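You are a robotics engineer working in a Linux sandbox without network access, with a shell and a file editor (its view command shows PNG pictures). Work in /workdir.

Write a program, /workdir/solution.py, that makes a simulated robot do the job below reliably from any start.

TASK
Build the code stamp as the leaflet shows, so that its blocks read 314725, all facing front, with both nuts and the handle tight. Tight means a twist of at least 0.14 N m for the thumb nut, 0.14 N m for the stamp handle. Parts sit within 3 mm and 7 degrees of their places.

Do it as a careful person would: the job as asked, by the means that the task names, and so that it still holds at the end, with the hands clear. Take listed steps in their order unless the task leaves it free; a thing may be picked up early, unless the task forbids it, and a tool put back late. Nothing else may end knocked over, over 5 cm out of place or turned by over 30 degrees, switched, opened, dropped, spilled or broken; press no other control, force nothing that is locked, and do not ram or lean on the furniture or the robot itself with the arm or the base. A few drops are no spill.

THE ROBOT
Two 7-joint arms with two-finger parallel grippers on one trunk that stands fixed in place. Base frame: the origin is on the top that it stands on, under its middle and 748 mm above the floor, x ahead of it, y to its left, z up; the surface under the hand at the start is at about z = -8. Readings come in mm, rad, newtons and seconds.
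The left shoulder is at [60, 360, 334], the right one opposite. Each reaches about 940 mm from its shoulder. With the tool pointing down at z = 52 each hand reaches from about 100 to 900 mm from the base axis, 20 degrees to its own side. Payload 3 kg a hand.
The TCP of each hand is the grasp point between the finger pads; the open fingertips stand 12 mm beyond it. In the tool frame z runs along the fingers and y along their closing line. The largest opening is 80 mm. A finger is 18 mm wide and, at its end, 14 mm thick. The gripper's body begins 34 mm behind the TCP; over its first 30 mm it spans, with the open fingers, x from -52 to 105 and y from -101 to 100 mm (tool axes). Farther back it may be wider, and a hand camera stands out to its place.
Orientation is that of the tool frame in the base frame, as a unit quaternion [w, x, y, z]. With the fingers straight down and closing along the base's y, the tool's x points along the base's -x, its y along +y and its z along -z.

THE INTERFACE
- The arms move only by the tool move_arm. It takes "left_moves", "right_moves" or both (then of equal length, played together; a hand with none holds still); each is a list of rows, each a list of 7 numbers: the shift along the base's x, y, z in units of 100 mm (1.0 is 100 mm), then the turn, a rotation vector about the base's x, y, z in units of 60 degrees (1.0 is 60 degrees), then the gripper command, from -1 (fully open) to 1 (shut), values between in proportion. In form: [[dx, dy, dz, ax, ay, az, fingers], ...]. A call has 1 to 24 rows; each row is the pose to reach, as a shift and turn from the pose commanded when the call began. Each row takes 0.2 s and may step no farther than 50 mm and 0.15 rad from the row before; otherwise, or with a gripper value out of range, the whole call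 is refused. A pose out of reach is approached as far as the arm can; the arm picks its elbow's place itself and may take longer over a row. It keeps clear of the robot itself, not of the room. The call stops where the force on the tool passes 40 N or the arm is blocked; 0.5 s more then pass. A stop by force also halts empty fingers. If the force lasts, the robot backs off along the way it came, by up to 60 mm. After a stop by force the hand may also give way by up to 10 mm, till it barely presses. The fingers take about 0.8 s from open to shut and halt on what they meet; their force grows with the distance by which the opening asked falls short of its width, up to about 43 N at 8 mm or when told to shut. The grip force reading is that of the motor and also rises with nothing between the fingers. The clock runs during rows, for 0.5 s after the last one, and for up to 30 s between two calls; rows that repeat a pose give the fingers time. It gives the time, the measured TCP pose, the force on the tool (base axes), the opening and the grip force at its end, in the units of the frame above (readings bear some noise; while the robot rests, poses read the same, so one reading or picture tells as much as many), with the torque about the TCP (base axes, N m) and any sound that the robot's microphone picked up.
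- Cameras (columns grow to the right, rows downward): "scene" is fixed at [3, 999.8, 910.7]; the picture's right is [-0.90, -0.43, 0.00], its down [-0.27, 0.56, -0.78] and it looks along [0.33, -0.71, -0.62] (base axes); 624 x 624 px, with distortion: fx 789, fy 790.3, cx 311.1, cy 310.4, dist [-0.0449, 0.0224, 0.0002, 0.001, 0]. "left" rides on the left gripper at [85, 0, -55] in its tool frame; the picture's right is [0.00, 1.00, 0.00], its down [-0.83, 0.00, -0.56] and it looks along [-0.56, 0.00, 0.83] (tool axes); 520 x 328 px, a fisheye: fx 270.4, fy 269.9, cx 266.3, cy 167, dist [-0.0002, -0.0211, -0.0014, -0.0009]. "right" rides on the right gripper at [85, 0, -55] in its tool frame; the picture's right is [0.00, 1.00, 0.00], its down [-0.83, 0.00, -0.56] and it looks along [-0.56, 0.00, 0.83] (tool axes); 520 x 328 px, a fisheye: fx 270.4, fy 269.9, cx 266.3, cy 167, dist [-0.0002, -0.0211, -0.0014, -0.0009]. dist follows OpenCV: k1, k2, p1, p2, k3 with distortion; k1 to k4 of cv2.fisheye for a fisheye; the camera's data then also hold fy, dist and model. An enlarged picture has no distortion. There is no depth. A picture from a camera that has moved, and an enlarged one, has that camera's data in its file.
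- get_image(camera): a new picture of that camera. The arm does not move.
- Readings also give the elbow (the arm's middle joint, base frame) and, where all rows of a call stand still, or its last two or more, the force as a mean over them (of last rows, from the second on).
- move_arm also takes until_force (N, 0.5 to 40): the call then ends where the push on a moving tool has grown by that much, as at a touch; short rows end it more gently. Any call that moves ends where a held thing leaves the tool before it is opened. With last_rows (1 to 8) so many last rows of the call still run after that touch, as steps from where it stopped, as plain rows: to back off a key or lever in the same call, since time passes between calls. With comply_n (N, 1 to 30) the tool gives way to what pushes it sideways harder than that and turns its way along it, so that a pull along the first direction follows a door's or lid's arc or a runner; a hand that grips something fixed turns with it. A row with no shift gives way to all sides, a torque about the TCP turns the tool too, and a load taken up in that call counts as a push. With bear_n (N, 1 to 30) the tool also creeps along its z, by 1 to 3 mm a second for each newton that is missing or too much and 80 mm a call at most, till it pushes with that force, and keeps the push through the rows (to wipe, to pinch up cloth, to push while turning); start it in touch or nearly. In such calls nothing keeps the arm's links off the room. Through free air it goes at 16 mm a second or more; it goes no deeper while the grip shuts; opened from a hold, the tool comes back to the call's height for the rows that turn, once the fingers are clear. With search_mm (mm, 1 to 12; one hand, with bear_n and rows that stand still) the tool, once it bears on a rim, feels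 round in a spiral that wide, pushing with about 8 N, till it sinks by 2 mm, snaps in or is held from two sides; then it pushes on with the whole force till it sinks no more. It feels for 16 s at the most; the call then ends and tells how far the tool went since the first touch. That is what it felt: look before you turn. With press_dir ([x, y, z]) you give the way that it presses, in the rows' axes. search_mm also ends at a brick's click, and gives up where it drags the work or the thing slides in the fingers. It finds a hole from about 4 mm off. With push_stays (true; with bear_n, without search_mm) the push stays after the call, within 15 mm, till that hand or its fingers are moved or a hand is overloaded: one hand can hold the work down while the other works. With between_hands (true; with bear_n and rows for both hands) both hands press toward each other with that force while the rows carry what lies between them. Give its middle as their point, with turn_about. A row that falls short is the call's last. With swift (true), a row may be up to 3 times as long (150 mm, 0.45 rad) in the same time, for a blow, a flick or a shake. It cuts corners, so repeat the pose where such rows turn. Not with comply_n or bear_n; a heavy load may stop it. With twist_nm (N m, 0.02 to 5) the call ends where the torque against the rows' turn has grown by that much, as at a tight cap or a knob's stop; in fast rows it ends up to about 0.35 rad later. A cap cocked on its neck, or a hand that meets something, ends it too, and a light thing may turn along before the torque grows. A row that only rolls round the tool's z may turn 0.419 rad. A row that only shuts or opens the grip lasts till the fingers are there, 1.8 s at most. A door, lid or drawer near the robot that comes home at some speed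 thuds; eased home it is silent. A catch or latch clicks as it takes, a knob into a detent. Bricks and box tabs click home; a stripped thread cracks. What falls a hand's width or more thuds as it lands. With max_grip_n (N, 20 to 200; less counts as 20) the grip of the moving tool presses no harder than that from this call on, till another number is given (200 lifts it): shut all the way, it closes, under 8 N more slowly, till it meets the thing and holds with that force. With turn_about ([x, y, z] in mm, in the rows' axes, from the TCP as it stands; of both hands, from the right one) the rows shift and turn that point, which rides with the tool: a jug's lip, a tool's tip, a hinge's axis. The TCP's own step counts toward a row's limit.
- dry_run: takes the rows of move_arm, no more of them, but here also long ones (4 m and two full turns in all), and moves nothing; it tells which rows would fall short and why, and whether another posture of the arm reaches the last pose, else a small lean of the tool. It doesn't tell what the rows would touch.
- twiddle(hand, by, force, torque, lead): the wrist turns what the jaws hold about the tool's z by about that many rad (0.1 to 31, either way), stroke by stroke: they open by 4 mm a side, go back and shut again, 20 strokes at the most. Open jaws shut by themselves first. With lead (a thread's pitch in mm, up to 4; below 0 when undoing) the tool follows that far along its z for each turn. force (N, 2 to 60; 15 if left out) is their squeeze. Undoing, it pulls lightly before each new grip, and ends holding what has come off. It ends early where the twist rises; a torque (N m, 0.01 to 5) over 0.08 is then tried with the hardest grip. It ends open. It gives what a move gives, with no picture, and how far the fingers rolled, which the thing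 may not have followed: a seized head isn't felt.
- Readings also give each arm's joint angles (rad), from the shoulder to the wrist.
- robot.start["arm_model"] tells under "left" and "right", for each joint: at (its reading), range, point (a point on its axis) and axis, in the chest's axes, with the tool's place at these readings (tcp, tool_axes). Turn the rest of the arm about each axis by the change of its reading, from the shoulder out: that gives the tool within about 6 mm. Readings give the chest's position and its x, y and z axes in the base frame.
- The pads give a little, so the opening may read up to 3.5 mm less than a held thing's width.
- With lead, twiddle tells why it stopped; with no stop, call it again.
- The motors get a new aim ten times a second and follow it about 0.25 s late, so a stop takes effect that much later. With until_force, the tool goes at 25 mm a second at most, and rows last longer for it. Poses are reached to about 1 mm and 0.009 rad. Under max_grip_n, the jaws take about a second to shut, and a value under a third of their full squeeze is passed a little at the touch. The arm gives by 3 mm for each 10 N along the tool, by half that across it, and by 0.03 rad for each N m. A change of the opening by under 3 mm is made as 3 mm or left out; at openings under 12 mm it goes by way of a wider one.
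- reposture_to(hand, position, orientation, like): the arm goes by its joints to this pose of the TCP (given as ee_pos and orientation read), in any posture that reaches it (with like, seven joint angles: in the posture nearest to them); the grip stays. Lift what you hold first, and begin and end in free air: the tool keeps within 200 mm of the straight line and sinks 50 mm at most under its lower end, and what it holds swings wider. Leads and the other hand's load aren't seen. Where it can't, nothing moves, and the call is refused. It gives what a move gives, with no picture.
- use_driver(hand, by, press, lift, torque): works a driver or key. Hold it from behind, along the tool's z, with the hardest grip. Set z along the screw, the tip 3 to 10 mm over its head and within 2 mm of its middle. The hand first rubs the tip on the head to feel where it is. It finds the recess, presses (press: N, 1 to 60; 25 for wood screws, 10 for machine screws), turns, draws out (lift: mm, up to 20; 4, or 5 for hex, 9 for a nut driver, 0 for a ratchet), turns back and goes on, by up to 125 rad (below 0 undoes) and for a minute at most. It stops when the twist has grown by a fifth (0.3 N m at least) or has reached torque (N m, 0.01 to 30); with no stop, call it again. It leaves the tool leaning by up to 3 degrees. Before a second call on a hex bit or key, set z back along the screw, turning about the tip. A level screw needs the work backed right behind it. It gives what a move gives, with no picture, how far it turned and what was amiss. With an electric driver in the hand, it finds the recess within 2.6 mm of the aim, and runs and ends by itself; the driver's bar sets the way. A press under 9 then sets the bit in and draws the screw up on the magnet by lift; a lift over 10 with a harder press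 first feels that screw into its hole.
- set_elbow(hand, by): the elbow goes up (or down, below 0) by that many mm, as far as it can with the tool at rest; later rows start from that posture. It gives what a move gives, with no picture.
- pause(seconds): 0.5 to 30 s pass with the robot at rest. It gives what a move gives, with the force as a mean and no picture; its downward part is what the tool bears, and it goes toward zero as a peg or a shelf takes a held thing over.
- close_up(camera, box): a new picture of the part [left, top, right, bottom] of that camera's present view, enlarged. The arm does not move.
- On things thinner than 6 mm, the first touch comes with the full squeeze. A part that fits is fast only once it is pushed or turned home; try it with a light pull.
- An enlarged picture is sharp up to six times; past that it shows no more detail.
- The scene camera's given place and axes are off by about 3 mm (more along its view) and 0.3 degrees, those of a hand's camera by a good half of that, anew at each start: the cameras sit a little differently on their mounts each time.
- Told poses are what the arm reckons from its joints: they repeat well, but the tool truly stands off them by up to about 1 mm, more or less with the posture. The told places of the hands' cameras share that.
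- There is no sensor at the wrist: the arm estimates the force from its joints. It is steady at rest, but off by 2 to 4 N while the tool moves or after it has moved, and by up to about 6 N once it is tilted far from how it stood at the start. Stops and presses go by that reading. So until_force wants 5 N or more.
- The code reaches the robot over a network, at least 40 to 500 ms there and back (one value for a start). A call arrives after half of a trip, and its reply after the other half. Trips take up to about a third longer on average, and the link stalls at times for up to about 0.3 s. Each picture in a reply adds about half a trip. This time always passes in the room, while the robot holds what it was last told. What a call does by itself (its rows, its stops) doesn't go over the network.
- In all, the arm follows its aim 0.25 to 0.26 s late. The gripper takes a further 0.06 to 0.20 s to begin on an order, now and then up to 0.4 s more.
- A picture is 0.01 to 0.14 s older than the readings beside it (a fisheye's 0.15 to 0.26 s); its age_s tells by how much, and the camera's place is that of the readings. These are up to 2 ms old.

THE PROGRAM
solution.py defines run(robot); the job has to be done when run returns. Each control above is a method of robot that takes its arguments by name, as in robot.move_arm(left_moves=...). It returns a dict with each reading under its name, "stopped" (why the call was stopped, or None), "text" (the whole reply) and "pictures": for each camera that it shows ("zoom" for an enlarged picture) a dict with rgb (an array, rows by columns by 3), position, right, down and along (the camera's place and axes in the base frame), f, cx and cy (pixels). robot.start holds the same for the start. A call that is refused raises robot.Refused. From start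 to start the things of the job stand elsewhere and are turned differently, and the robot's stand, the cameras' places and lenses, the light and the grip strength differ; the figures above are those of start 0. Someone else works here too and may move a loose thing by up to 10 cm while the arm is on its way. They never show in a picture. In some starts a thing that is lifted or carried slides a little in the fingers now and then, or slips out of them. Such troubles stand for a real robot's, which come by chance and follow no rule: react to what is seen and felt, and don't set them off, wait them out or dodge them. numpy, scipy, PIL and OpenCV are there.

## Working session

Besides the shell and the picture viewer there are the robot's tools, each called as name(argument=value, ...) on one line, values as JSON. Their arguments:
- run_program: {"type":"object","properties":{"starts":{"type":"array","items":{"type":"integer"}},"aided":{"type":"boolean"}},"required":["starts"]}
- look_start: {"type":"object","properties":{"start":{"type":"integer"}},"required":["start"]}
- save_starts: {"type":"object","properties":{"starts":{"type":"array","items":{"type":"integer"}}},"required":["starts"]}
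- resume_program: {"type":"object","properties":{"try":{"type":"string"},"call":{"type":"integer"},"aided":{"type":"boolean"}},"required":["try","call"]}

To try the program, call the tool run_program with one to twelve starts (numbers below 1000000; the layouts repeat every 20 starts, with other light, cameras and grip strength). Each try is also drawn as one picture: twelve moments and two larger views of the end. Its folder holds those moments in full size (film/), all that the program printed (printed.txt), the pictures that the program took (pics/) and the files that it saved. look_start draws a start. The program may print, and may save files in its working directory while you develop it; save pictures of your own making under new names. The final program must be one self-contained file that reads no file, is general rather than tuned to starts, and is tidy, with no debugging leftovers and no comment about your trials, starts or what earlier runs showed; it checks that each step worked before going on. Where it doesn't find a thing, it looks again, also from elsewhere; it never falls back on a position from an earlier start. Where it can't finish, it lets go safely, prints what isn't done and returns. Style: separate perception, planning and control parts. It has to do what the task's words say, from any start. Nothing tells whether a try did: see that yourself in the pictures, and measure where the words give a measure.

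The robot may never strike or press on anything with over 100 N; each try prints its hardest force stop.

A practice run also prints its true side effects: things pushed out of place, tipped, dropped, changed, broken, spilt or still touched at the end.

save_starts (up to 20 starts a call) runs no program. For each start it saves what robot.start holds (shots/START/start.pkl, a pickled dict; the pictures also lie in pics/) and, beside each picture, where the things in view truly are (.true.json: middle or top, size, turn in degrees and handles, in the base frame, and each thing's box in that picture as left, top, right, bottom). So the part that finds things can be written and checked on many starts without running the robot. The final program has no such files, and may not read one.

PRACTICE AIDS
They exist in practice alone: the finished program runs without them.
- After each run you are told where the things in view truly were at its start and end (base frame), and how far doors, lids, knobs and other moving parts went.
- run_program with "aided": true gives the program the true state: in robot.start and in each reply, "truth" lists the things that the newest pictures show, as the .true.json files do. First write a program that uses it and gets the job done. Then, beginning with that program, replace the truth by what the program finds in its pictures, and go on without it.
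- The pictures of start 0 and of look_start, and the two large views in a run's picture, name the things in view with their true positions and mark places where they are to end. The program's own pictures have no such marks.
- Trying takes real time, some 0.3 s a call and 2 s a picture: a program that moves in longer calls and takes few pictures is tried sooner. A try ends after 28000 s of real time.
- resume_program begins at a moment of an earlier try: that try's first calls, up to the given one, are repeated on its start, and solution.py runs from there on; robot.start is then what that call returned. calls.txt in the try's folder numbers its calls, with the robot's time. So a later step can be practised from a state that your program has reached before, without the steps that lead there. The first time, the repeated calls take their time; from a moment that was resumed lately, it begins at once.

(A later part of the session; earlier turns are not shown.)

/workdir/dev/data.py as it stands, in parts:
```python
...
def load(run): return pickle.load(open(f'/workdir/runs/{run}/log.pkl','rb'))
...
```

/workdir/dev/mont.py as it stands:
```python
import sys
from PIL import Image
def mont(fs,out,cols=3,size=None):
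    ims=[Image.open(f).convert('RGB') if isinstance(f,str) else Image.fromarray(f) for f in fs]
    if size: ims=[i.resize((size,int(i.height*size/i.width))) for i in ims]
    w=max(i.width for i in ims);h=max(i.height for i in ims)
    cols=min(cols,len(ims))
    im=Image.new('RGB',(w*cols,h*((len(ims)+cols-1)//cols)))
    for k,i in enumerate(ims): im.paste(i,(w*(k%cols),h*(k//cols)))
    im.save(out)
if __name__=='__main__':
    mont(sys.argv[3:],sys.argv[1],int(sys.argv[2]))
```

```bash
cd /workdir && sed -n 1,260p src/60_job.py
```

```text
# ----------------------------------------------------------------------------
# The job
# ----------------------------------------------------------------------------

ATTEMPTS = 10
SEATED = 2.0    # the most that a part in its place may seem to stand too high

# Torques (N m) as the wrist estimates them: well over the 0.14 asked for, as that estimate is rough.
SEATING_TORQUE, FINAL_TORQUE = 0.26, 0.42

# The plate overhangs the blocks, so one nut screwed home alone levers it off the other post.
# Screwed parts are first run down to this height over their seats, and tightened afterwards.
SLACK = 0.8

# Joint angles of either arm at its resting place.
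IDLE_POSTURE = [0.3, -0.55, -0.85, 2.3, 0.4, 1.3, -0.7]
WORKING_POSTURE = [-0.64, -0.45, 0.0, 2.3, 0.0, 1.3, -0.64]

# Camera stances (distance, slant, lean) for wide and for close pictures.
WIDE = [(330, 30, 0), (330, 15, 15), (330, 42, -12), (400, 42, -12)]
CLOSE = [(150, 28, 0), (175, 40, -8), (210, 48, -15), (190, 10, 20)]

# The middles of the stretches of board that one wide picture covers, in the frame's axes.
TILES = [(x, y) for y in (0, 120, -110) for x in (0, -240, 240)]


def surround(shape, pose, margin=12.0):
    """Points that enclose a shape with some room to spare."""
    return pose(shape.middle + (shape.corners - shape.middle) * (1 + margin / shape.radius))


class Cell:
    """The robot at the bench: moves one arm at a time over it and keeps the bench's map true."""

    def __init__(self, robot):
        link = Link(robot)
        self.arms = [Arm(link, "left"), Arm(link, "right")]
        self.arm, self.bench = self.arms[1], None
        self.load = None        # the part in the fingers and the grip on it
        self.last_seen = None   # where the part in hand went missing
        self.shunned = None     # an arm that couldn't get at it
        self.rng = np.random.default_rng(0)     # so that a second attempt differs from the first

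    def terrain(self, but=()):
        frame = self.bench.frame
        columns = [(arm.shoulder, 100) for arm in self.arms] + [(np.zeros(3), 75)]
        return Terrain(frame, [(frame, BENCH), *self.bench.things(but)], columns)

    def load_points(self):
        return [self.load[1].tool.local(self.load[0].shape.corners)] if self.load else []

    def way(self, pose, terrain, after=(), tries=1):
        """Waypoints to a pose, following on those given, that the arm can take; or None."""
        arm = self.arm
        paths = routes(arm, terrain, after[-1] if after else arm.aim, pose, self.load_points())
        return next((path for path in islice(paths, tries) if arm.reaches([*after, *path])), None)

    def go(self, pose):
        """Moves to a pose: over the bench once that is known, and straight and high up before."""
        arm = self.arm
        if self.bench:
            path = self.way(pose, self.terrain(), tries=4)
        else:
            path = [arm.aim.at_height(max(arm.aim.p[2], pose.p[2])), pose]
        if path is None:
            raise Setback("there is no clear way for the arm")
        arm.move(*path, step=25.0 if self.load else 40.0)

    def use(self, arm):
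        """Parks the arm at work, with its shoulder turned out of the way, and takes the other."""
        if arm is not self.arm:
            self.go(self.arm.rest)
            self.arm.reposture(IDLE_POSTURE)
            self.arm = arm
            if arm.aim.gap_to(arm.rest)[0] < 20:
                arm.reposture(WORKING_POSTURE)

    def find_frame(self):
        """The frame's rough pose, from above the space in front of the robot."""
        arm = self.arm
        arm.set_opening(80)
        for x, y in ((300, 0), (300, 120), (300, -120), (400, 0), (220, 0)):
            centre, above = np.array([x, y, 25.0]), Pose(tool_axes(0), [max(x - 50, 250), y, 320])
            self.go(above)
            frame = find_frame(arm.look(centre + [[-130, -230, 0], [-130, 230, 0], [160, 0, 0]]), centre)
            if frame is not None:
                return frame
        raise Setback("the stamp frame wasn't found")

    def calibrate(self):
        """Finds how the camera sits on the hand: from four sides of the frame, and by a touch."""
        arm, frame = self.arm, self.bench.frame
        arm.correction, pictures = Pose(), []
        arm.set_opening(80)
        for yaw in (0, 60, 120, 180):
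            self.go(Pose(tool_axes(frame.yaw + 90 + arm.sense * yaw), frame([0, 0, 85])))
            pictures.append(arm.look(np.vstack([frame(FRAME.corners), arm.pose([[0, 55, -12], [0, -55, -12]])])))
        frame, support, mount = fit(FRAME, frame, pictures, stiffness(3, (0.3, 0.3, 1)), 6, calibrate=True)
        if support < PLAUSIBLE:
            raise Setback("the stamp frame isn't seen clearly")
        arm.white = board_white(pictures[0], frame)

        arm.set_opening(0)
        top = Pose(tool_axes(frame.yaw + 90 + arm.sense * 90), frame([0, 0, FINGER_TIP]))
        self.go(top.raised(10))
        if arm.feel(top.raised(-6), force=7, step=0.8) < 1:
            raise Setback("the stamp frame wasn't felt")
        error = arm.pose.p[2] - top.p[2]
        arm.move(top.raised(80))
        arm.set_opening(80)
        arm.correction = mount @ Pose(p=(arm.mount @ mount).R.T @ [0, 0, -error])
        self.bench.frame = frame.raised(error)

    def view(self, target, points, stances, unlike=()):
        """A picture of the points round a target, from another side than the pictures `unlike`."""
        arm, terrain = self.arm, self.terrain()
        others = [(pose, shape) for pose, shape in self.bench.things() if shape.distance(pose.local(target)) > 3]

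        def hidden(pose):
            sight = unit(pose(arm.mount.p) - target)
            return any(shape.blocks(place.local([target]), sight[None] @ place.R)[0] for place, shape in others)

        def fresh(pose):
            return all(angle_between(pose(arm.mount.p) - target, seen.camera.p - target) > 17 for seen in unlike)

        poses = viewpoints(arm, terrain, target, stances, self.rng.uniform(-10, 10))
        for pose in islice(filter(fresh, sorted(poses, key=hidden)), 24):
            if path := self.way(pose, terrain):
                arm.move(*path)
                return arm.look(points)
        self.shunned = arm
        raise Setback(f"the {arm.side} camera can't get a view")

    def survey(self, x, y, unlike=()):
        """Looks for parts on a stretch of the board; gives the picture."""
        frame = self.bench.frame
        self.arm.set_opening(80)
        tile = Box([x - 150, y - 125, BOARD_Z], [x + 150, y + 125, 20])
        picture = self.view(frame([x, y, BOARD_Z]), frame(tile.hulls[0]), WIDE, unlike)
        self.bench.survey(picture)
        return picture

    def inspect(self, part):
        """Measures a part that has been sighted; gives whether it is really there."""
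        bench, near = self.bench, part.middle
        points = np.vstack([surround(part.shape, part.pose, 22), near + 34 * LOWER_BALL, near + 28 * UP])
        stances = [(distance + 40 * (part.kind is PLATES), *angles) for distance, *angles in CLOSE]
        pictures = [self.view(near, points, stances)]
        pictures.append(self.view(near, points, stances, pictures))
        pose, quality = measure(part, pictures, part.pose, bench.level, bench.things(but=[part]))
        if part.digit and pose.tilt < 30:
            digit, forward, score = max((read_block(picture, pose) for picture in pictures), key=lambda read: read[2])
            quality *= digit == part.digit and score > 0.7
            pose = pose @ Pose(turn("z", 0 if forward else 180))
        if quality < PLAUSIBLE:
            bench.forget(part)
            return False
        bench.pin(part, pose)
        return True

    def arm_for(self, place):
        """The arm at work if it reaches a place with ease, else the one that is farther from it."""
        def distance(arm):
            return np.linalg.norm((place - arm.shoulder)[:2])

        arms = [arm for arm in self.arms if arm is not self.shunned]
        if self.arm in arms and 400 < distance(self.arm) < 800:
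            return self.arm
        return max(arms, key=lambda arm: min(distance(arm), 1200 - distance(arm)))

    def follow_up(self, part):
        """Inspects the sightings of a part until one proves true."""
        while part.pose is not None:
            self.use(self.arm_for(part.middle))
            if self.inspect(part):
                return True
        return False

    def find(self, part):
        """Finds and measures a part: outwards from where it was last seen, then from other sides."""
        frame = self.bench.frame
        near = np.clip(frame.local(self.last_seen)[:2], [-300, -100], [300, 120])
        seen = {tile: [] for tile in sorted([tuple(near), *TILES], key=lambda tile: np.linalg.norm(tile - near))}
        tiles = list(seen) * 2
        while not self.follow_up(part):
            if not tiles:
                raise Defeat(f"the {part.name} wasn't found")
            tile = tiles.pop(0)
            self.use(self.arm_for(frame([*tile, 0])))
            seen[tile].append(self.survey(*tile, seen[tile]))


class Assembly(Cell):
    """Puts the stamp together, part by part."""

    def __init__(self, robot):
        super().__init__(robot)
        self.tight = set()

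    def prepare(self):
        self.use(self.arms[0])
        self.bench = Bench(self.find_frame())
        for arm, stretches in zip(self.arms, ((240,), (0, -240))):
            self.use(arm)
            self.calibrate()
            for x in stretches:
                self.survey(x, 0)
        return True

    def goal(self, part):
        """Where a part belongs; the handle goes by the plate's stud."""
        if part.kind is HANDLES:
            return Pose(self.bench.frame.R, self.plate.pose.p)
        return self.bench.frame @ part.place

    @property
    def plate(self):
        return next(part for part in self.bench.parts if part.kind is PLATES)

    def first_reachable(self, transfers, part):
        """The cheapest transfer, give or take a little, that the arm can carry out."""
        arm, terrain = self.arm, self.terrain(but=[part])
        transfers = sorted(transfers, key=lambda transfer: transfer.cost + self.rng.uniform(0, 0.3))
        picks, places = {}, 0
        for transfer in transfers:
            grip = transfer.grip
            pick = arm.aim if self.load else part.pose @ grip.tool
            if id(grip) not in picks and len(picks) < 12:
                picks[id(grip)] = self.way(pick, terrain, tries=2)
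            if picks.get(id(grip)) and places < 12:
                places += 1
                if self.way(transfer.target @ grip.tool, terrain, picks[id(grip)], tries=2):
                    return transfer
        return None

    def plan(self, part):
        """Straight to the part's place if there is a way, else to a clearing first."""
        arm, around_part, around_goal = self.arm, self.terrain([part]), self.terrain([part, FRAME, *self.bench.fitted])
        for final, margin in ((True, 6), (True, 3), (False, 6), (False, 3), (True, 1), (False, 1)):
            if final:
                transfers = final_transfers(arm, around_part, around_goal, part, self.goal(part), margin)
            else:
                transfers = relocations(arm, around_part, part, margin)
            transfer = self.first_reachable(transfers if not final or part.pose.tilt < 25 else [], part)
            if transfer:
                self.shunned = None
                return transfer
        self.shunned = arm
        raise Setback(f"the {arm.side} hand finds no way to move it")

    def reach_round(self, part, grip):
        """Brings the open fingers round a part, after a last look at it."""
        arm = self.arm
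        arm.set_opening(grip.opening)
        tool = part.pose @ grip.tool
        self.go(clear_of(self.bench.frame, tool.shifted(30 * way_out(tool))))
        picture = arm.look(surround(part.shape, part.pose))
        pose, quality = remeasure(part, picture, part.pose, self.bench.things(but=[part]))
```

```bash
cd /workdir && sed -n 260,530p src/60_job.py; cat dev/trace.py dev/collect2.py dev/tr.sh dev/build.py
```

```text
        pose, quality = remeasure(part, picture, part.pose, self.bench.things(but=[part]))
        if quality < PLAUSIBLE or part.pose.gap_to(pose)[0] > 2.5:
            raise Setback("it isn't where it was")
        tool = tool.shifted((pose.p - part.pose.p) / 2)
        arm.follow(paced([arm.aim, tool.shifted(30 * way_out(tool)), tool], 8), until_force=8)
        if arm.pose.gap_to(tool)[0] > 2.5:
            raise Setback("the fingers met something on the way down")

    def pick(self, part, grip):
        arm = self.arm
        self.reach_round(part, grip)
        self.load = part, Grip(part.pose.inverse() @ arm.pose, grip.width, 0)
        arm.set_opening(0)
        self.bench.forget(part)
        self.check_hold()
        arm.move(arm.aim.raised(12), step=3)

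    def check_hold(self):
        if not self.arm.holds(self.load[1].width):
            raise Setback("it isn't between the fingers")

    def measure_load(self):
        """Looks how the part sits in the fingers now."""
        part, grip = self.load
        self.check_hold()
        picture = self.arm.look(surround(part.shape, (self.arm.pose @ grip.tool.inverse()).raised(-4), 16))
        held, quality = measure_held(part, picture, grip.tool.inverse(), self.bench.things(but=[part]))
        if quality < PLAUSIBLE:
            raise Setback("it doesn't sit in the fingers as it should")
        grip.tool = held.inverse()

    def measure_seat(self):
        """Looks again at what the held part goes onto: the frame, or the plate on it."""
        arm, bench, (part, grip) = self.arm, self.bench, self.load
        shape, pose = (PLATE, self.plate.pose) if part.kind is HANDLES else (FRAME, bench.frame)
        hiders = [thing for thing in bench.things() if thing[1] is not shape]
        hiders.append((arm.pose @ grip.tool.inverse(), part.shape))
        picture = arm.look(pose(shape.corners))
        found, support, _ = fit(shape, pose, [picture], stiffness((2, 2, 0.2), (0.05, 0.05, 0.5)), 3, None, hiders)
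        if support < 0.3:
            raise Setback("the frame isn't where it was")
        if shape is PLATE:
            self.plate.place = bench.frame.inverse() @ found
        else:
            bench.frame = found
        bench.settle()

    def let_go(self):
        arm, (part, grip) = self.arm, self.load
        self.bench.pin(part, arm.pose @ grip.tool.inverse())
        arm.set_opening(grip.opening)
        self.load = None

    def back_off(self):
        arm = self.arm
        above = clear_of(self.bench.frame, arm.aim)
        if above.p[2] > arm.aim.p[2] + 1:
            free = arm.aim.shifted(25 * way_out(arm.aim))
            arm.move(free, clear_of(self.bench.frame, free), step=15)

    def set_down(self, target):
        """Lowers the held part onto the board; with more room if it isn't seen how it is held."""
        arm, grip, doubt = self.arm, self.load[1], 1
        self.go((target @ grip.tool).raised(30))
        try:
            self.measure_load()
        except Setback:
            self.check_hold()
            doubt = 8
        tool = target @ grip.tool
        arm.move(tool.raised(6 + 2 * doubt), step=8)
        arm.feel(tool.raised(-doubt), force=6, step=1.5)
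        self.let_go()
        self.back_off()

    def insert(self, target):
        """Lowers the held part into its place; feels round a little if it lands on a rim."""
        arm, (part, grip) = self.arm, self.load
        spin = self.goal(part).inverse() @ target
        entry = part.kind.entry
        beside = (target @ grip.tool).shifted(45 * self.bench.frame.R[:, 1])
        self.go(clear_of(self.bench.frame, beside, self.load_points()))
        self.measure_seat()
        self.go((self.goal(part) @ spin @ grip.tool).raised(entry + 8))
        for offset in ((0, 0), (0, 0), (0.9, 0), (-0.9, 0), (0, 0.9), (0, -0.9)):
            self.measure_load()
            tool = self.goal(part) @ Pose(p=[*offset, 0]) @ spin @ grip.tool
            arm.move(tool.raised(entry + 2), step=2)
            short = arm.feel(tool.raised(-2), force=6, step=1.1) - 2
            self.check_hold()
            if short < (entry - 1.5 if part.kind.pitch else 1.5):
                return self.let_go()
            arm.move(arm.aim.at_height(tool.p[2] + entry + 8), step=4)
        raise Setback("it doesn't go into its place")

    def thread_height(self, part):
        """How high a screwed part still stands over its seat, from a look between the fingers."""
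        goal = self.goal(part)
        guess = Pose(part.pose.R, goal.p).at_height(part.pose.p[2])
        picture = self.arm.look(surround(part.shape, guess))
        pose, quality = measure_on_axis(part, picture, guess, self.bench.things(but=[part]))
        if quality < PLAUSIBLE:
            raise Setback("it isn't seen on its thread")
        self.bench.pin(part, pose)
        return pose.p[2] - goal.p[2]

    def run_down(self, part):
        """Screws the part between the open fingers down until it nearly touches the plate."""
        pitch, stopped = part.kind.pitch, None
        for _ in range(8):
            height = self.thread_height(part)
            if height < (SEATED if stopped else SLACK + 0.4):
                return
            if stopped:
                raise Setback(f"it doesn't run down its thread: {stopped}")
            turns, stopped = self.arm.twiddle(min((height - SLACK) / pitch, 2.4), pitch, torque=SEATING_TORQUE)
            self.bench.pin(part, part.pose.raised(-turns * pitch))
        raise Setback("it doesn't follow its thread")

    def tighten(self, part):
        """Turns a screwed part until it is felt to seat, nips it up and looks that it is home."""
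        self.use(self.arm_for(part.middle))
        self.regrip(part)
        arm, start, opening = self.arm, self.arm.aim, self.arm.opening
        for attempt in range(4):
            if attempt or part not in self.tight:
                arm.twiddle(1.4, part.kind.pitch, torque=SEATING_TORQUE)
                arm.move(*sweep(arm, arm.aim, start))
            arm.set_opening(0)
            seated = arm.turn_against(SEATING_TORQUE)
            arm.turn_against(FINAL_TORQUE)
            arm.set_opening(opening)
            if seated:
                break
        else:
            raise Setback("it doesn't come tight")
        if self.thread_height(part) > SEATED:
            raise Setback("it jams short of its seat")
        self.back_off()
        self.tight.add(part)
        return True

    def regrip(self, part):
        """Brings the open fingers round a part that sits on its thread."""
        terrain, upright = self.terrain([part]), Pose(self.bench.frame.R, part.pose.p)
        part.pose = upright
        for grip in free_grips(self.arm, terrain, part, [0], 1)[:8]:
            if self.way(upright @ grip.tool, terrain):
                return self.reach_round(part, grip)
        raise Setback("the hand can't get at it")

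    def sits(self, part, pose, high=SEATED):
        """Whether a pose is the part's place, or at most `high` mm above it."""
        goal = self.goal(part)
        spins = [goal @ Pose(turn("z", spin)) for spin in part.kind.spins]
        angle = pose.tilt if part.kind.pitch else min(spin.gap_to(pose)[1] for spin in spins)
        return np.linalg.norm((pose.p - goal.p)[:2]) < 2.2 and -2 < pose.p[2] - goal.p[2] < high and angle < 6

    def confirm(self, part):
        picture = self.arm.look(surround(part.shape, part.pose))
        pose, quality = remeasure(part, picture, part.pose, self.bench.things(but=[part]))
        if quality < PLAUSIBLE or not self.sits(part, pose):
            raise Setback("it isn't seen in its place")
        self.bench.fix(part, pose)

    def put_aside(self):
        """Sets the held part down on the board: in good order, or else just as it is held."""
        arm, (part, grip), terrain = self.arm, self.load, self.terrain()
        arm.move(clear_of(self.bench.frame, arm.aim, self.load_points()), step=10)
        transfer = self.first_reachable(islice(set_downs(arm, terrain, part.kind, grip, 3), 40), part)
        held = arm.aim @ grip.tool.inverse()
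        spot = min(clearings(terrain, part.kind), key=lambda spot: np.linalg.norm(spot - held.p))
        lowest = np.vstack([held(part.shape.corners), arm.aim(finger_points(grip.opening))])[:, 2].min()
        self.set_down(transfer.target if transfer else Pose(held.R, spot).raised(held.p[2] - lowest))

    def recover(self):
        """Gets the hand empty and clear of the work after a setback."""
        arm = self.arm
        for _ in range(4):
            try:
                arm.lose_aim()
                if self.load and arm.holds(self.load[1].width):
                    self.put_aside()
                elif self.load:
                    arm.set_opening(max(arm.gap, self.load[1].width) + 8)
                    self.load = None
                return self.back_off()
            except Setback as setback:
                print(f"While clearing the hand: {setback}")
        raise Defeat(f"the {arm.side} hand can't get clear")

    def install(self, part):
        """Takes a part one step nearer to its place; gives whether it has got there."""
        threaded = part.kind.pitch > 0
        self.find(part)
        if self.sits(part, part.pose, part.kind.entry if threaded else SEATED):
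            if not threaded:
                self.bench.fix(part, part.pose)
                return True
            self.regrip(part)
        else:
            transfer = self.plan(part)
            self.pick(part, transfer.grip)
            if not transfer.final:
                self.set_down(transfer.target)
                return False
            self.insert(transfer.target)
        if threaded:
            self.run_down(part)
        self.back_off()
        self.confirm(part)
        return True

    def persist(self, step, *parts):
        """Repeats a step until it has worked."""
        title = " ".join([step.__name__, *(f"the {part.name}" for part in parts)])
        self.last_seen, self.shunned = self.arm.pose.p, None
        for _ in range(ATTEMPTS):
            try:
                if step(*parts):
                    return
            except Setback as setback:
                print(f"Trying to {title}: {setback}")
                self.last_seen = self.arm.pose.p
                if self.bench:
                    self.recover()
        raise Defeat(f"all attempts to {title} failed")

    def build(self):
        self.persist(self.prepare)
        *stack, left_nut, right_nut, handle = self.bench.wanted
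        for part in (*stack, left_nut, right_nut):
            self.persist(self.install, part)
        for nut in (right_nut, left_nut, right_nut):
            self.persist(self.tighten, nut)
        self.persist(self.install, handle)
        self.persist(self.tighten, handle)

    def undone(self):
        """What is still to do, in words."""
        if self.bench is None:
            return ["no part is fitted"]
        return [f"the {part.name} isn't {'tight' if part in self.bench.fitted else 'fitted'}"
                for part in self.bench.wanted if part not in (self.tight if part.kind.pitch else self.bench.fitted)]

    def withdraw(self):
        """Leaves the hands empty and away from the work."""
        if self.load:
            self.arm.feel(self.arm.aim.at_height(self.bench.level), force=6, step=2)
            self.let_go()
        self.go(self.arm.rest)


def run(robot):
    assembly = Assembly(robot)
    for stage in (assembly.build, assembly.withdraw):
        try:
            stage()
        except (Setback, Defeat) as reason:
            print(f"Stopped: {reason}.")
    undone = assembly.undone()
    print(f"Not done: {'; '.join(undone)}." if undone else f"The stamp is built and reads {CODE}.")
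# dev shim: logs pictures and calls, checkpoints for resume
import pickle,time,sys,functools,os,traceback
np.set_printoptions(suppress=True,linewidth=200)
LOG=[]; CALLS=[0]; TRACE=open('trace.txt','w'); JOB=[None]
def say(*a):
    print(f"[{CALLS[0]}|{JOB[0].arms[0].link.reading['clock']:.0f}s]",*a,file=TRACE); TRACE.flush()
def show(P,rel=True):
    if rel and JOB[0].bench: P=JOB[0].bench.frame.inverse()@P
    return f"{P.p.round(1)}{Rotation.from_matrix(P.R).as_euler('xyz',degrees=True).round(1)}"
_call=Link.call
def call(self,control,**k):
    CALLS[0]+=1
    r=_call(self,control,**k)
    if control=='twiddle' or (control=='move_arm' and r['stopped'] and 'as was asked' not in r['stopped']) or 'twist_nm' in k:
        say(control,round(k.get('by',0),1),str(r['stopped'])[:85],[l for l in r['text'].split('\n') if not l.startswith(('left_','right_','chest','clock','stopped'))][:4] if control=='twiddle' else '',show(JOB[0].arm.pose) if JOB[0].arm else '',JOB[0].arm and JOB[0].arm.gap)
    if control=='dry_run' and 'fall short' in r['text']: say('  dry',r['text'][28:140].split(';')[0].split('(')[-1])
    odd={a:b for a,b in r.items() if 'times; it has' not in a and 'joints allow' not in a and not a.startswith(('left_','right_','chest','clock','stopped','text','pictures','truth','fingers rolled','strokes'))}
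    if odd and control!='dry_run' and str(sorted(odd)) not in SEEN or 'sound' in str(odd) or 'heard' in str(odd): say('ODD',control,str(odd)[:300]); SEEN.add(str(sorted(odd)))
    if control=='close_up' and TRUTH and r.get('truth'): say('TRUTH',[(t['name'][-6:],t['centre'],t['yaw']) for t in (r['truth']['things'] if isinstance(r['truth'],dict) and 'things' in r['truth'] else r['truth']) if any(w in t['name'] for w in TRUTH)])
    return r
Link.call=call
_look=Arm.look
def look(self,points):
    p=_look(self,points); j=JOB[0]; b=j.bench
    fr=sys._getframe(1)
    while fr and 'part' not in fr.f_locals: fr=fr.f_back
    LOG.append(dict(part=fr and fr.f_locals['part'].name,fitted=b and [q.name for q in b.fitted],tag=sys._getframe(2).f_code.co_name if sys._getframe(1).f_code.co_name=='view' else sys._getframe(1).f_code.co_name,call=CALLS[0],side=self.side,rgb=cv2.imencode('.jpg',p.rgb[...,::-1],[cv2.IMWRITE_JPEG_QUALITY,98,cv2.IMWRITE_JPEG_SAMPLING_FACTOR,cv2.IMWRITE_JPEG_SAMPLING_FACTOR_444])[1],f=p.f,c=p.centre,cam=(p.camera.R,p.camera.p),tool=(p.tool.R,p.tool.p),gap=p.gap,white=p.white,
        frame=b and (b.frame.R,b.frame.p),poses=b and {q.name:(q.pose.R,q.pose.p) for q in b.parts if q.pose is not None},load=j.load and (j.load[0].name,j.load[1].tool.R,j.load[1].tool.p)))
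    return p
Arm.look=look
def wrapf(name,fmt):
    f=globals()[name]
    def g(*a,**k):
        t=time.process_time(); r=f(*a,**k); say(f'  {name}#{len(LOG)-1}',fmt(a,r),f'{time.process_time()-t:.1f}s'); return r
    globals()[name]=g
wrapf('measure',lambda a,r:f"{a[0].name} {show(r[0])} q{r[1]:.2f}")
wrapf('remeasure',lambda a,r:f"{show(r[0])} d{(r[0].p-a[2].p).round(1)} q{r[1]:.2f}")
wrapf('measure_held',lambda a,r:f"d{show(a[2].inverse()@r[0],0)} q{r[1]:.2f} gap{a[1].gap}")
def wrapm(cls,name,fmt):
    f=getattr(cls,name)
    def g(self,*a,**k):
        t=time.process_time(); F=JOB[0].bench and JOB[0].bench.frame; r=f(self,*a,**k); say(f' {name}',fmt(self,a,r,F),f'{time.process_time()-t:.1f}s'); return r
    setattr(cls,name,g)
wrapm(Cell,'calibrate',lambda s,a,r,F:f"{s.arm.side} {show(s.bench.frame,0)} mount{(s.arm.mount.R@s.arm.correction.p).round(2)}")
wrapm(Cell,'survey',lambda s,a,r,F:f"#{len(LOG)-1} {np.round(a[:2])} "+' '.join(f"{p.name[-5:]}{s.bench.frame.local(p.middle).round().astype(int)}t{p.pose.tilt:.0f}" for p in s.bench.loose if p.pose is not None))
wrapm(Assembly,'plan',lambda s,a,r,F:r and f"{s.arm.side} final={r.final} cost{r.cost:.1f} w{r.grip.width} pick{np.round(split_axes((a[0].pose@r.grip.tool).R)[0])},{np.degrees(split_axes((a[0].pose@r.grip.tool).R)[1]).round()} place{np.round(split_axes((r.target@r.grip.tool).R)[0])},{np.degrees(split_axes((r.target@r.grip.tool).R)[1]).round()} target{show(r.target)}")
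wrapm(Assembly,'measure_seat',lambda s,a,r,F:f"#{len(LOG)-1} {show(F.inverse()@s.bench.frame,0)}")
wrapm(Arm,'feel',lambda s,a,r,F:f"short {r:.1f} {(s.pose.p-a[0].p).round(1)} F{s.force} gap{s.gap} gf{s.read('finger_force')}")
wrapm(Arm,'reposture',lambda s,a,r,F:f"{s.side} {s.read('joint angles')}")
_recover=Assembly.recover
def recover(self,*a):
    say('SETBACK',sys.exc_info()[1]); NSET[0]+=1
    if NSET[0]>MAXSET: raise SystemExit
    return _recover(self,*a)
Assembly.recover=recover
P2=lambda P:None if P is None else (P.R,P.p)
U2=lambda t:None if t is None else Pose(*t)
def state(j):
    b=j.bench; ix=b.parts.index
    return dict(call=CALLS[0],frame=P2(b.frame),places=[P2(p.place) for p in b.parts],fitted=[ix(p) for p in b.fitted],sight=[(q,ix(p),P2(P)) for q,p,P in b.sightings],arm=j.arms.index(j.arm),
        arms=[dict(mount=P2(a.mount),correction=P2(a.correction),aim=P2(a.aim),white=a.white,opening=a.opening,aim_checks=a.aim_checks) for a in j.arms])
STATES={}
_persist=Assembly.persist; STEP=[0]; SKIP=[0]
def persist(self,step,*parts):
    if not parts: return _persist(self,step)
    part=parts[0]
    STEP[0]+=1
    if STEP[0]<SKIP[0]: return
    STATES[round(self.arm.link.reading['clock'],1)]=dict(state(self),step=STEP[0]); say('=====',STEP[0],step.__name__,part.name)
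    pickle.dump(STATES,open('states.pkl','wb'))
    if STEP[0]==STOP: raise SystemExit
    return _persist(self,step,*parts)
Assembly.persist=persist
wrapf('measure_on_axis',lambda a,r:f"{show(r[0])} q{r[1]:.2f}")
_init=Assembly.__init__
def init(self,robot):
    JOB[0]=self
    if robot.start['clock']>0:
        sts=pickle.load(open(RESUME+'/states.pkl','rb')); k=min(sts,key=lambda t:abs(t-robot.start['clock'])); S=sts[k]
        assert abs(k-robot.start['clock'])<5,(k,robot.start['clock'])
        st=dict(robot.start); st['pictures']=LENS; st['arm_model']={n:{'point':[[60,y,0]],'range':[[-3.64774,2.07694]]*7} for n,y in (('left',360),('right',-360))}
        st.update({a:b for a,b in robot.pause(seconds=.5).items() if a!='pictures'}); robot.start=st; CALLS[0]=S['call']+1
        _init(self,robot); SKIP[0]=S.get('step',len(S['fitted'])+1)
        b=self.bench=Bench(U2(S['frame']))
        for p,P in zip(b.parts,S['places']): p.place=U2(P)
        b.fitted=[b.parts[i] for i in S['fitted']]; b.sightings=[(q,b.parts[i],U2(P)) for q,i,P in S['sight']]; b.settle()
        self.arm=self.arms[S['arm']]
        for a,d in zip(self.arms,S['arms']):
            for n,v in d.items(): setattr(a,n,U2(v) if isinstance(v,tuple) else v)
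        self.prepare=lambda:True
    else:
        _init(self,robot); pickle.dump(robot.start['pictures'],open('lens.pkl','wb'))
Assembly.__init__=init
_run=run
def run(robot):
    global LENS
    if robot.start['clock']>0:
        LENS=pickle.load(open(RESUME+'/lens.pkl','rb')); pickle.dump(LENS,open('lens.pkl','wb'))
    try: _run(robot)
    except SystemExit: print('dev stop')
    except Exception: say(traceback.format_exc()); raise
    finally: pickle.dump(LOG,open('log.pkl','wb'))
SEEN=set(); TRUTH=(); RESUME=None; STOP=None; MAXSET=8; NSET=[0]
NAMES=dict(zip('zero one two three four five six seven'.split(),'01234567'))
TR={}
_c2=Link.call
def c2(self,control,**k):
    r=_c2(self,control,**k)
    if control=='close_up':
        for t in r.get('truth',[]): TR[t['name']+(str(t['centre']) if 'nut' in t['name'] else '')]=t
    return r
Link.call=c2
def build(self):
    self.prepare(); b=self.bench; LOG[0]['truth']=dict(TR)
    nuts=sorted([t for n,t in TR.items() if 'nut' in n],key=lambda t:-t['centre'][1])
    for p in b.parts:
        t=nuts.pop(0) if 'nut' in p.name else next(t for n,t in TR.items() if p.name in n or n.startswith('number') and NAMES[n.split()[1]]==p.name[-1])
        if t['tilt']<5: b.pin(p,Pose(turn('z',t['yaw']),t['centre']).raised(-p.shape.middle[2]))
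    for part in b.wanted:
        say('=====',part.name); self.shunned=None
        try:
            self.use(self.arm_for(part.middle)); near=part.middle
            points = np.vstack([surround(part.shape, part.pose, 22), near + 34 * LOWER_BALL, near + 28 * UP])
            stances = [(distance + 40 * (part.kind is PLATES), *angles) for distance, *angles in CLOSE]
            pics=[self.view(near, points, stances)]; self.view(near, points, stances, pics)
            self.plan(part)
        except Setback as e: say('SETBACK',e)
Assembly.build=build
Assembly.undone=lambda s:[]
#!/bin/bash
# usage: tr.sh run [from-pattern] : compact trace
sed -n "/${2:-.}/,/${3:-Traceback}/p" /workdir/runs/$1/trace.txt | grep '^\[' | sed 's/  */ /g; s/\[ /[/g; s/ \]/]/g; s/-0\.\([] ]\)/0\1/g; s/\.\([] ]\)/\1/g' | cut -c1-${W:-200}
import glob,sys
s=''.join(open(f).read() for f in sorted(glob.glob('/workdir/src/*.py')))
open('/workdir/dev/lib.py','w').write(s)
for f in sys.argv[1:]: s+='\n\n'+open(f).read()
open('/workdir/solution.py','w').write(s)
compile(s,'solution.py','exec')
print(len(s.splitlines()),'lines')
```

```bash
cd /workdir && for s in 47 49 48; do echo "##### $s"; W=170 dev/tr.sh 033_start$s | awk '{k=$0; sub(/^\[[0-9]+\|[0-9]+s\]/,"",k); if(k==p){n++} else {if(n)print "   x"n+1; n=0; print}; p=k}' | head -70; done
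```

```text
##### 47
[2|6s] reposture right [-0.29 -0.583 -0.323 2.431 -0.183 1.274 -0.511] 0.0s
[27|40s] feel short 6.1 [0.3 0.7 6.1] F[-1.3 -0.6 2.6] gap0.0 gf19.1 0.0s
[29|43s] calibrate left [260.6 92.7 27.6][0.1 0.1 -98.1] mount[-0.92 1.68 -0.24] 1.5s
[34|48s] survey #5 [240 0] plate[230 50 0]t1 b nut[220 -40 -12]t1 b nut[160 -40 -13]t0 andle[297 -40 15]t2 7.5s
[38|63s] reposture left [-0.284 -0.585 -0.328 2.431 -0.183 1.272 -0.506] 0.0s
[39|64s] reposture right [-0.661 -0.55 -0.012 2.435 -0.007 1.255 -0.672] 0.0s
[61|95s] feel short 6.2 [0.7 -0.2 6.2] F[-1.2 -2.3 4] gap0.0 gf18.1 0.0s
[63|98s] calibrate right [260.8 92.4 27.3][0.1 0 -97.9] mount[-0.27 0.63 -0.44] 1.5s
[68|102s] survey #10 [0 0] ock 3[-149 19 -2]t1 ock 1[-265 25 -10]t89 ock 4[-214 -49 -10]t91 ock 7[-151 -50 -3]t4 ock 2[-329 -50 -10]t89 plate[230 49 0]t1 b nut[160 -40 -1
[73|114s] survey #11 [-240 0] ock 3[-149 21 -3]t3 ock 1[-251 21 -3]t1 ock 4[-200 -48 -2]t4 ock 7[-149 -48 -3]t4 ock 2[-301 -49 -3]t3 ock 5[-301 21 -3]t3 plate[230 49 0]t1
[73|114s] ===== block 3
[83|129s] plan right final=True cost0.9 w24 pick82.0,[0 0 0] place82.0,[0 0 0] target[-50 0 -0.9][0 0 0] 0.3s
[83|129s] ===== block 1
[93|138s] plan right final=True cost1.9 w24 pick82.0,[0 0 0] place82.0,[0 0 0] target[-30 0 -0.9][0 0 0] 0.3s
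[93|138s] ===== block 4
[103|148s] plan right final=False cost2.6 w17 pick172.0,[0 5 0] place160.0,[0 5 0] target[60 75 -3.2][-0.1 0 -12.1] 1.7s
[103|148s] ===== block 7
[108|156s] dry row 4: the arm would meet the robot's body
[114|161s] plan right final=True cost0.8 w24 pick82.0,[0 0 0] place82.0,[0 0 0] target[10 0 -0.9][0 0 0] 0.3s
[114|161s] ===== block 2
[115|161s] dry row 4: the arm would meet the other arm
[120|166s] dry row 2: the arm would meet the other arm
   x3
[127|170s] dry row 2: the arm is stretched
   x3
[130|170s] dry row 2: the arm would meet the other arm
[131|170s] dry row 3: the arm is stretched
[132|170s] dry row 2: the arm is stretched
[133|170s] dry row 3: the arm is stretched
[134|170s] dry row 2: the arm is stretched
   x3
[137|170s] dry row 2: the arm would meet the other arm
   x2
[139|170s] dry row 3: the arm is stretched
[140|170s] dry row 2: the arm is stretched
[141|170s] dry row 2: the arm would meet the other arm
[142|170s] dry row 2: the arm is stretched
   x3
[145|170s] dry row 2: the arm would meet the other arm
[146|170s] dry row 3: the arm is stretched
[147|170s] dry row 2: the arm is stretched
[148|170s] dry row 3: the arm is stretched
[149|170s] dry row 2: the arm is stretched
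   x3
[152|170s] dry row 2: the arm would meet the other arm
[153|170s] dry row 3: the arm is stretched
[154|170s] dry row 2: the arm is stretched
[155|170s] dry row 2: the arm would meet the other arm
[156|170s] dry row 2: the arm is stretched
   x5
[161|170s] dry row 3: the arm is stretched
[162|170s] dry row 2: the arm is stretched
[163|170s] dry row 2: the arm would meet the other arm
[164|170s] dry row 3: the arm is stretched
[165|170s] dry row 2: the arm is stretched
   x2
[167|170s] dry row 2: the arm would meet the other arm
[168|170s] dry row 2: the arm is stretched
[169|170s] dry row 2: the arm would meet the other arm
[170|170s] dry row 2: the arm is stretched
   x2
[172|170s] dry row 3: the arm is stretched
[173|170s] dry row 2: the arm is stretched
[173|170s] SETBACK the right hand finds no way to move it
[173|170s] ===== block 5
[183|189s] plan right final=True cost2.6 w24 pick82.0,[0 0 0] place82.0,[0 0 0] target[50 0 -0.9][0 0 0] 0.3s
[183|189s] ===== back plate
[187|201s] ODD reposture_to {'the right wrist leant on something, up to 58 N': '', 'hardest press of base, trunk or arm so far': '45 N', 'stops so far': 1}
[187|201s] reposture right [-1.349 0.127 1.096 2.121 -0.141 2.264 -0.461] 0.0s
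[188|202s] ODD reposture_to {'the right wrist leant on something, up to 14 N': '', 'hardest press of base, trunk or arm so far': '45 N', 'stops so far': 1}
##### 49
[2|6s] reposture right [-0.295 -0.581 -0.319 2.429 -0.182 1.274 -0.511] 0.0s
[27|44s] feel short 5.7 [0 -0.2 5.7] F[-0.8 0.2 -2.2] gap0.0 gf21.5 0.0s
[29|47s] calibrate left [263.9 96.2 22.9][0 -0.1 -103.5] mount[1.48 0.5 0.81] 1.5s
[34|52s] survey #5 [240 0] b nut[161 -40 -13]t1 b nut[221 -40 -12]t0 andle[298 -40 15]t1 7.8s
[38|68s] reposture left [-0.262 -0.592 -0.349 2.431 -0.195 1.274 -0.492] 0.0s
[39|69s] reposture right [-0.668 -0.55 -0.007 2.433 -0.003 1.258 -0.674] 0.0s
[61|104s] feel short 7.0 [0.3 0 7] F[-0.3 2.4 0] gap0.0 gf22.7 0.0s
[63|107s] calibrate right [263.1 97.2 23.1][-0.1 -0.1 -103.3] mount[-0.04 -0.19 0.09] 1.5s
[68|112s] survey #10 [0 0] ock 3[-148 19 -2]t2 ock 1[-269 20 -7]t90 ock 4[-212 -51 -10]t92 ock 7[-149 -51 -3]t4 plate[215 50 -1]t1 b nut[161 -40 -14]t0 b nut[221 -40 -13]
[73|123s] survey #11 [-240 0] ock 3[-149 20 -3]t3 ock 1[-250 20 -3]t1 ock 4[-200 -49 -2]t4 ock 7[-149 -50 -2]t3 ock 2[-301 -49 -3]t3 ock 5[-301 20 -3]t3 plate[215 50 -1]t
[73|123s] ===== block 3
[83|139s] plan right final=True cost1.1 w24 pick77.0,[0 0 0] place77.0,[0 0 0] target[-50 0 -0.9][0 0 0] 0.3s
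[83|139s] ===== block 1
[93|150s] plan right final=True cost2.1 w24 pick77.0,[0 0 0] place77.0,[0 0 0] target[-30 0 -0.9][0 0 0] 0.3s
[93|150s] ===== block 4
[103|160s] plan right final=True cost1.4 w24 pick77.0,[0 0 0] place77.0,[0 0 0] target[-10 0 -0.9][0 0 0] 0.3s
[103|160s] ===== block 7
[113|169s] plan right final=True cost0.9 w24 pick77.0,[0 0 0] place77.0,[0 0 0] target[10 0 -0.9][0 0 0] 0.3s
[113|169s] ===== block 2
[114|169s] dry row 4: the arm would meet the other arm
[124|179s] plan right final=True cost2.7 w24 pick77.0,[0 0 0] place77.0,[0 0 0] target[30 0 -0.9][0 0 0] 0.3s
[124|179s] ===== block 5
[125|179s] dry row 2: the arm is stretched
   x3
[137|189s] plan right final=True cost2.8 w24 pick77.0,[0 0 0] place77.0,[0 0 0] target[50 0 -0.9][0 0 0] 0.3s
[137|189s] ===== back plate
[137|189s] SETBACK there is no clear way for the arm
[137|189s] ===== left thumb nut
[137|189s] SETBACK there is no clear way for the arm
[137|189s] ===== right thumb nut
[137|189s] SETBACK there is no clear way for the arm
[137|189s] ===== handle
[137|189s] SETBACK there is no clear way for the arm
##### 48
[2|5s] reposture right [-0.295 -0.583 -0.319 2.431 -0.18 1.274 -0.513] 0.0s
[27|40s] feel short 7.3 [0.2 0.4 7.3] F[0.9 -1.4 2] gap0.0 gf16.5 0.0s
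[29|43s] calibrate left [258.2 -19.7 23.4][0 0 -90.3] mount[0.37 -0.76 -0.37] 1.5s
[34|48s] survey #5 [240 0] plate[230 50 0]t1 b nut[160 -40 -13]t0 b nut[220 -40 -12]t1 andle[296 -41 16]t1 6.0s
[38|62s] reposture left [-0.26 -0.588 -0.344 2.428 -0.199 1.279 -0.492] 0.0s
[39|64s] reposture right [-0.661 -0.552 -0.012 2.436 -0.007 1.255 -0.67] 0.0s
[61|96s] feel short 5.9 [-0.2 -0.5 5.8] F[0.2 0 0] gap0.0 gf14.2 0.0s
[63|99s] calibrate right [258.3 -19.7 23.4][0 0 -90.4] mount[-0.2 1.59 0.96] 1.5s
[68|103s] survey #10 [0 0] ock 3[-149 19 -3]t3 ock 1[-262 23 -11]t91 ock 4[-211 -48 -10]t92 ock 7[-151 -49 -4]t4 plate[230 50 -1]t1 b nut[160 -41 -13]t1 b nut[221 -41 -12
[73|114s] survey #11 [-240 0] ock 3[-150 19 -2]t2 ock 1[-250 19 -3]t2 ock 4[-200 -51 -3]t3 ock 7[-150 -51 -3]t4 ock 2[-301 -51 -4]t4 plate[230 50 -1]t1 b nut[160 -41 -13]
[73|114s] ===== block 3
[83|130s] plan right final=True cost0.2 w24 pick90.0,[0 0 0] place90.0,[0 0 0] target[-50 0 -0.9][0 0 0] 0.3s
[83|130s] ===== block 1
[93|141s] plan right final=True cost0.7 w24 pick90.0,[0 0 0] place90.0,[0 0 0] target[-30 0 -0.9][0 0 0] 0.3s
[93|141s] ===== block 4
[94|141s] dry row 2: the arm would meet the other arm
   x3
[106|151s] plan right final=True cost0.4 w24 pick90.0,[0 0 0] place90.0,[0 0 0] target[-10 0 -0.9][0 0 0] 0.3s
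[106|151s] ===== block 7
[116|159s] plan right final=True cost0.3 w24 pick90.0,[0 0 0] place90.0,[0 0 0] target[10 0 -0.9][0 0 0] 0.3s
[116|159s] ===== block 2
[117|159s] dry row 3: the arm would meet the other arm
   x4
[125|165s] dry row 2: the arm would meet the other arm
   x25
[155|170s] plan right final=False cost5.7 w24 pick-90.0,[0 40 0] place-160.0,[0 40 0] target[-120 110 -3][0 0 -69.6] 1.1s
[155|170s] ===== block 5
[156|170s] dry row 2: the arm would meet the other arm
   x15
[175|180s] dry row 4: the arm would meet the other arm
[176|180s] dry row 3: the arm would meet the other arm
[177|180s] dry row 5: the arm would meet the other arm
[178|180s] dry row 2: the arm would meet the other arm
   x2
[184|187s] dry row 3: the arm would meet the other arm
[185|187s] dry row 4: the arm would meet the other arm
[186|187s] dry row 3: the arm would meet the other arm
[187|187s] dry row 4: the arm would meet the other arm
[188|187s] dry row 3: the arm would meet the other arm
[189|187s] dry row 4: the arm would meet the other arm
[190|187s] dry row 3: the arm would meet the other arm
[191|187s] dry row 4: the arm would meet the other arm
[192|187s] dry row 3: the arm would meet the other arm
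[193|187s] dry row 4: the arm would meet the other arm
[194|187s] dry row 3: the arm would meet the other arm
[195|187s] dry row 4: the arm would meet the other arm
   x3
[198|187s] dry row 5: the arm would meet the other arm
   x2
[200|187s] dry row 4: the arm would meet the other arm
   x2
[202|187s] dry row 3: the arm would meet the other arm
[203|187s] dry row 4: the arm would meet the other arm
[204|187s] dry row 3: the arm would meet the other arm
   x4
[208|187s] dry row 2: the arm would meet the other arm
[209|187s] dry row 3: the arm would meet the other arm
[210|187s] dry row 4: the arm would meet the other arm
   x2
[212|187s] dry row 5: the arm would meet the other arm
   x2
[214|187s] dry row 4: the arm would meet the other arm
   x2
[216|187s] dry row 3: the arm would meet the other arm
[217|187s] dry row 4: the arm would meet the other arm
[218|187s] dry row 2: the arm would meet the other arm
   x2
[220|187s] dry row 5: the arm would meet the other arm
   x2
[222|187s] dry row 4: the arm would meet the other arm
```

```bash
cd /workdir && cat dev/layouts.py dev/data.py; python3 - <<'E'
import pickle,numpy as np
s=pickle.load(open('shots/0/start.pkl','rb'))
for k,v in s['arm_model']['right'].items(): print(k,np.round(np.array(v,float),3).tolist())
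for k,v in s['arm_model']['left'].items(): print(k,np.round(np.array(v,float),3).tolist())
E
```

```text
import sys,json,glob; sys.path.insert(0,'/workdir/dev')
from data import *
NAMES=dict(zip('zero one two three four five six seven'.split(),'01234567'))
NOM={'3':(-150,20),'1':(-250,20),'4':(-200,-50),'7':(-150,-50),'2':(-300,-50),'5':(-300,20),'6':(-250,-50),'0':(-200,20)}
def layout(s):
    T={}
    for f in glob.glob(f'/workdir/shots/{s}/pics/*.true.json'):
        for t in json.load(open(f))['things']: T[t['name']+(str(t['centre']) if 'nut' in t['name'] else '')]=t
    b=T['back plate']; F=Pose(turn('z',b['yaw']),b['centre'])@Pose(p=[-230,-50,0]); F.p[2]=b['foot_top_z'][0]+9
    return F,T
import pickle,sys,numpy as np
sys.path.insert(0,'/workdir/dev')
from lib import *
from mont import mont
def topic(l):
    return Picture(dict(rgb=l['rgb'] if l['rgb'].ndim==3 else cv2.imdecode(l['rgb'],1)[...,::-1].copy(),f=l['f'],cx=l['c'][0],cy=l['c'][1]),Pose(*l['cam']),Pose(*l['tool']),l['gap'],l['white'])
def loadlog(path):
    log,tr,F=pickle.load(open(path,'rb'))
    return log,tr,Pose(*F)
np.set_printoptions(suppress=True,linewidth=160)
def overlay(p,sh,P,paint,hid=(),gain=2):
    pts,ac,found,clear,_=find_edges(p,sh,P,paint,.5,hid); px=p.project(P(pts)); im=np.uint8(np.clip(p.colour*gain,0,255))
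    tol=1.3*max(.25*p.scale_at(P.p),1)
    for a,b,c in zip(px,found,clear):
        cv2.circle(im,tuple(np.int32(a*4)),6,(0,255,0) if c>0 and np.linalg.norm(a-b)<tol else (255,0,255) if c>0 else (255,0,0),-1,cv2.LINE_AA,2)
    return im
def show(P): return f"{P.p.round(2)} {Rotation.from_matrix(P.R).as_euler('xyz',degrees=True).round(2)}"
def fitshape(make,d,groups,spans=(1.5,1,.7,.5,.5,.5),sig=.5):
    "groups: [pose, pictures, paint, prior, hiders]"
    from scipy.spatial import cKDTree
    d=dict(d); keys=list(d)
    for span in spans:
        sh=make(d); sh2=[make({**d,k:d[k]+.01}) for k in keys]; J=[];r=[];W=[];tol=[]; n=6*len(groups)
        for gi,(P,pics,paint,prior,hid) in enumerate(groups):
            for p in pics:
                X,ac,found,clear,_=find_edges(p,sh,P,paint,span,hid)
                res=lambda P,X:((p.project(P(X))-found)*ac).sum(1)
                r0=res(P,X); j=np.zeros((len(X),n+len(keys)))
                for k in range(6): j[:,6*gi+k]=(res(P.nudged(np.eye(6)[k]*1e-4),X)-r0)/1e-4
                for k,s2 in enumerate(sh2):
                    X2=s2.edges(P.local(p.camera.p))[0]; dist,ix=cKDTree(X2).query(X); j[:,n+k]=np.where(dist<.1,(res(P,X2[ix])-r0)/.01,0)
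                J.append(j);r.append(r0);W.append(clear);tol.append(np.full(len(X),max(.5*span*p.scale_at(P.p),1)))
        J=np.vstack(J);r,W,tol=map(np.concatenate,(r,W,tol)); x=np.zeros(J.shape[1]); pr=np.eye(len(x))/sig**2
        for gi,g in enumerate(groups): pr[6*gi:6*gi+6,6*gi:6*gi+6]=g[3]*10
        for _ in range(8):
            w=W/(1+((r+J@x)/tol)**2)**2; x=-np.linalg.solve(J.T@(J*w[:,None])+pr,J.T@(w*r))
        for gi,g in enumerate(groups): g[0]=g[0].nudged(x[6*gi:6*gi+6])
        for k,key in enumerate(keys): d[key]+=x[n+k]
    print({k:round(float(v),2) for k,v in d.items()},'med',np.median(np.abs(r[W>0])).round(2))
    return d
def load(run): return pickle.load(open(f'/workdir/runs/{run}/log.pkl','rb'))
def world(l):
    "Bench-like view of a log entry: frame, parts by name"
    W,S=kit_parts(); parts={p.name:p for p in W+S}
    for n,P in l['poses'].items(): parts[n].pose=Pose(*P)
    F=Pose(*l['frame'])
    things=lambda *but:[(F,FRAME)]+[(p.pose,p.shape) for p in parts.values() if p.pose is not None and p.name not in but]
    return F,parts,things
def bright(p,gain=None):
    g=gain or 130/np.median(p.grey); return np.uint8(np.clip(p.colour*g,0,255))
at [0.475, 0.388, 0.085, 1.484, -0.035, 1.269, 0.562]
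range [[-2.862, 2.862], [-1.728, 1.728], [-2.862, 2.862], [0.105, 3.037], [-2.862, 2.862], [-0.576, 3.124], [-3.648, 2.077]]
point [[60.0, -360.0, 0.0], [60.0, -360.0, 0.0], [166.3, -305.3, 292.5], [230.8, -264.2, 261.4], [562.8, -57.4, 226.6], [562.8, -57.4, 226.6], [637.4, -10.3, 119.7]]
axis [[0.0, 0.0, 1.0], [-0.458, 0.889, 0.0], [0.336, 0.173, 0.926], [-0.526, 0.85, 0.032], [0.807, 0.511, -0.296], [-0.535, 0.845, -0.001], [0.002, -0.0, -1.0]]
slides [0.0, 0.0, 0.0, 0.0, 0.0, 0.0, 0.0]
tcp [637.6, -10.3, 19.7]
tool_axes [[-1.0, -0.003, -0.002], [-0.003, 1.0, -0.0], [0.002, -0.0, -1.0]]
at [-0.26, -0.252, 0.015, 2.513, 0.008, 0.88, -0.249]
range [[-2.862, 2.862], [-1.728, 1.728], [-2.862, 2.862], [0.105, 3.037], [-2.862, 2.862], [-0.576, 3.124], [-3.648, 2.077]]
point [[60.0, 360.0, 0.0], [60.0, 360.0, 0.0], [-16.2, 339.7, 306.0], [61.3, 359.1, 326.6], [399.4, 444.5, 145.8], [399.4, 444.5, 145.8], [484.7, 466.1, 38.9]]
axis [[0.0, 0.0, -1.0], [-0.257, 0.966, 0.0], [0.241, 0.064, -0.968], [-0.243, 0.97, 0.004], [-0.748, -0.19, 0.637], [-0.248, 0.969, -0.002], [-0.001, 0.002, 1.0]]
slides [0.0, 0.0, 0.0, 0.0, 0.0, 0.0, 0.0]
tcp [484.9, 465.9, -61.1]
tool_axes [[-1.0, -0.001, -0.001], [-0.001, 1.0, -0.002], [0.001, -0.002, -1.0]]
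```

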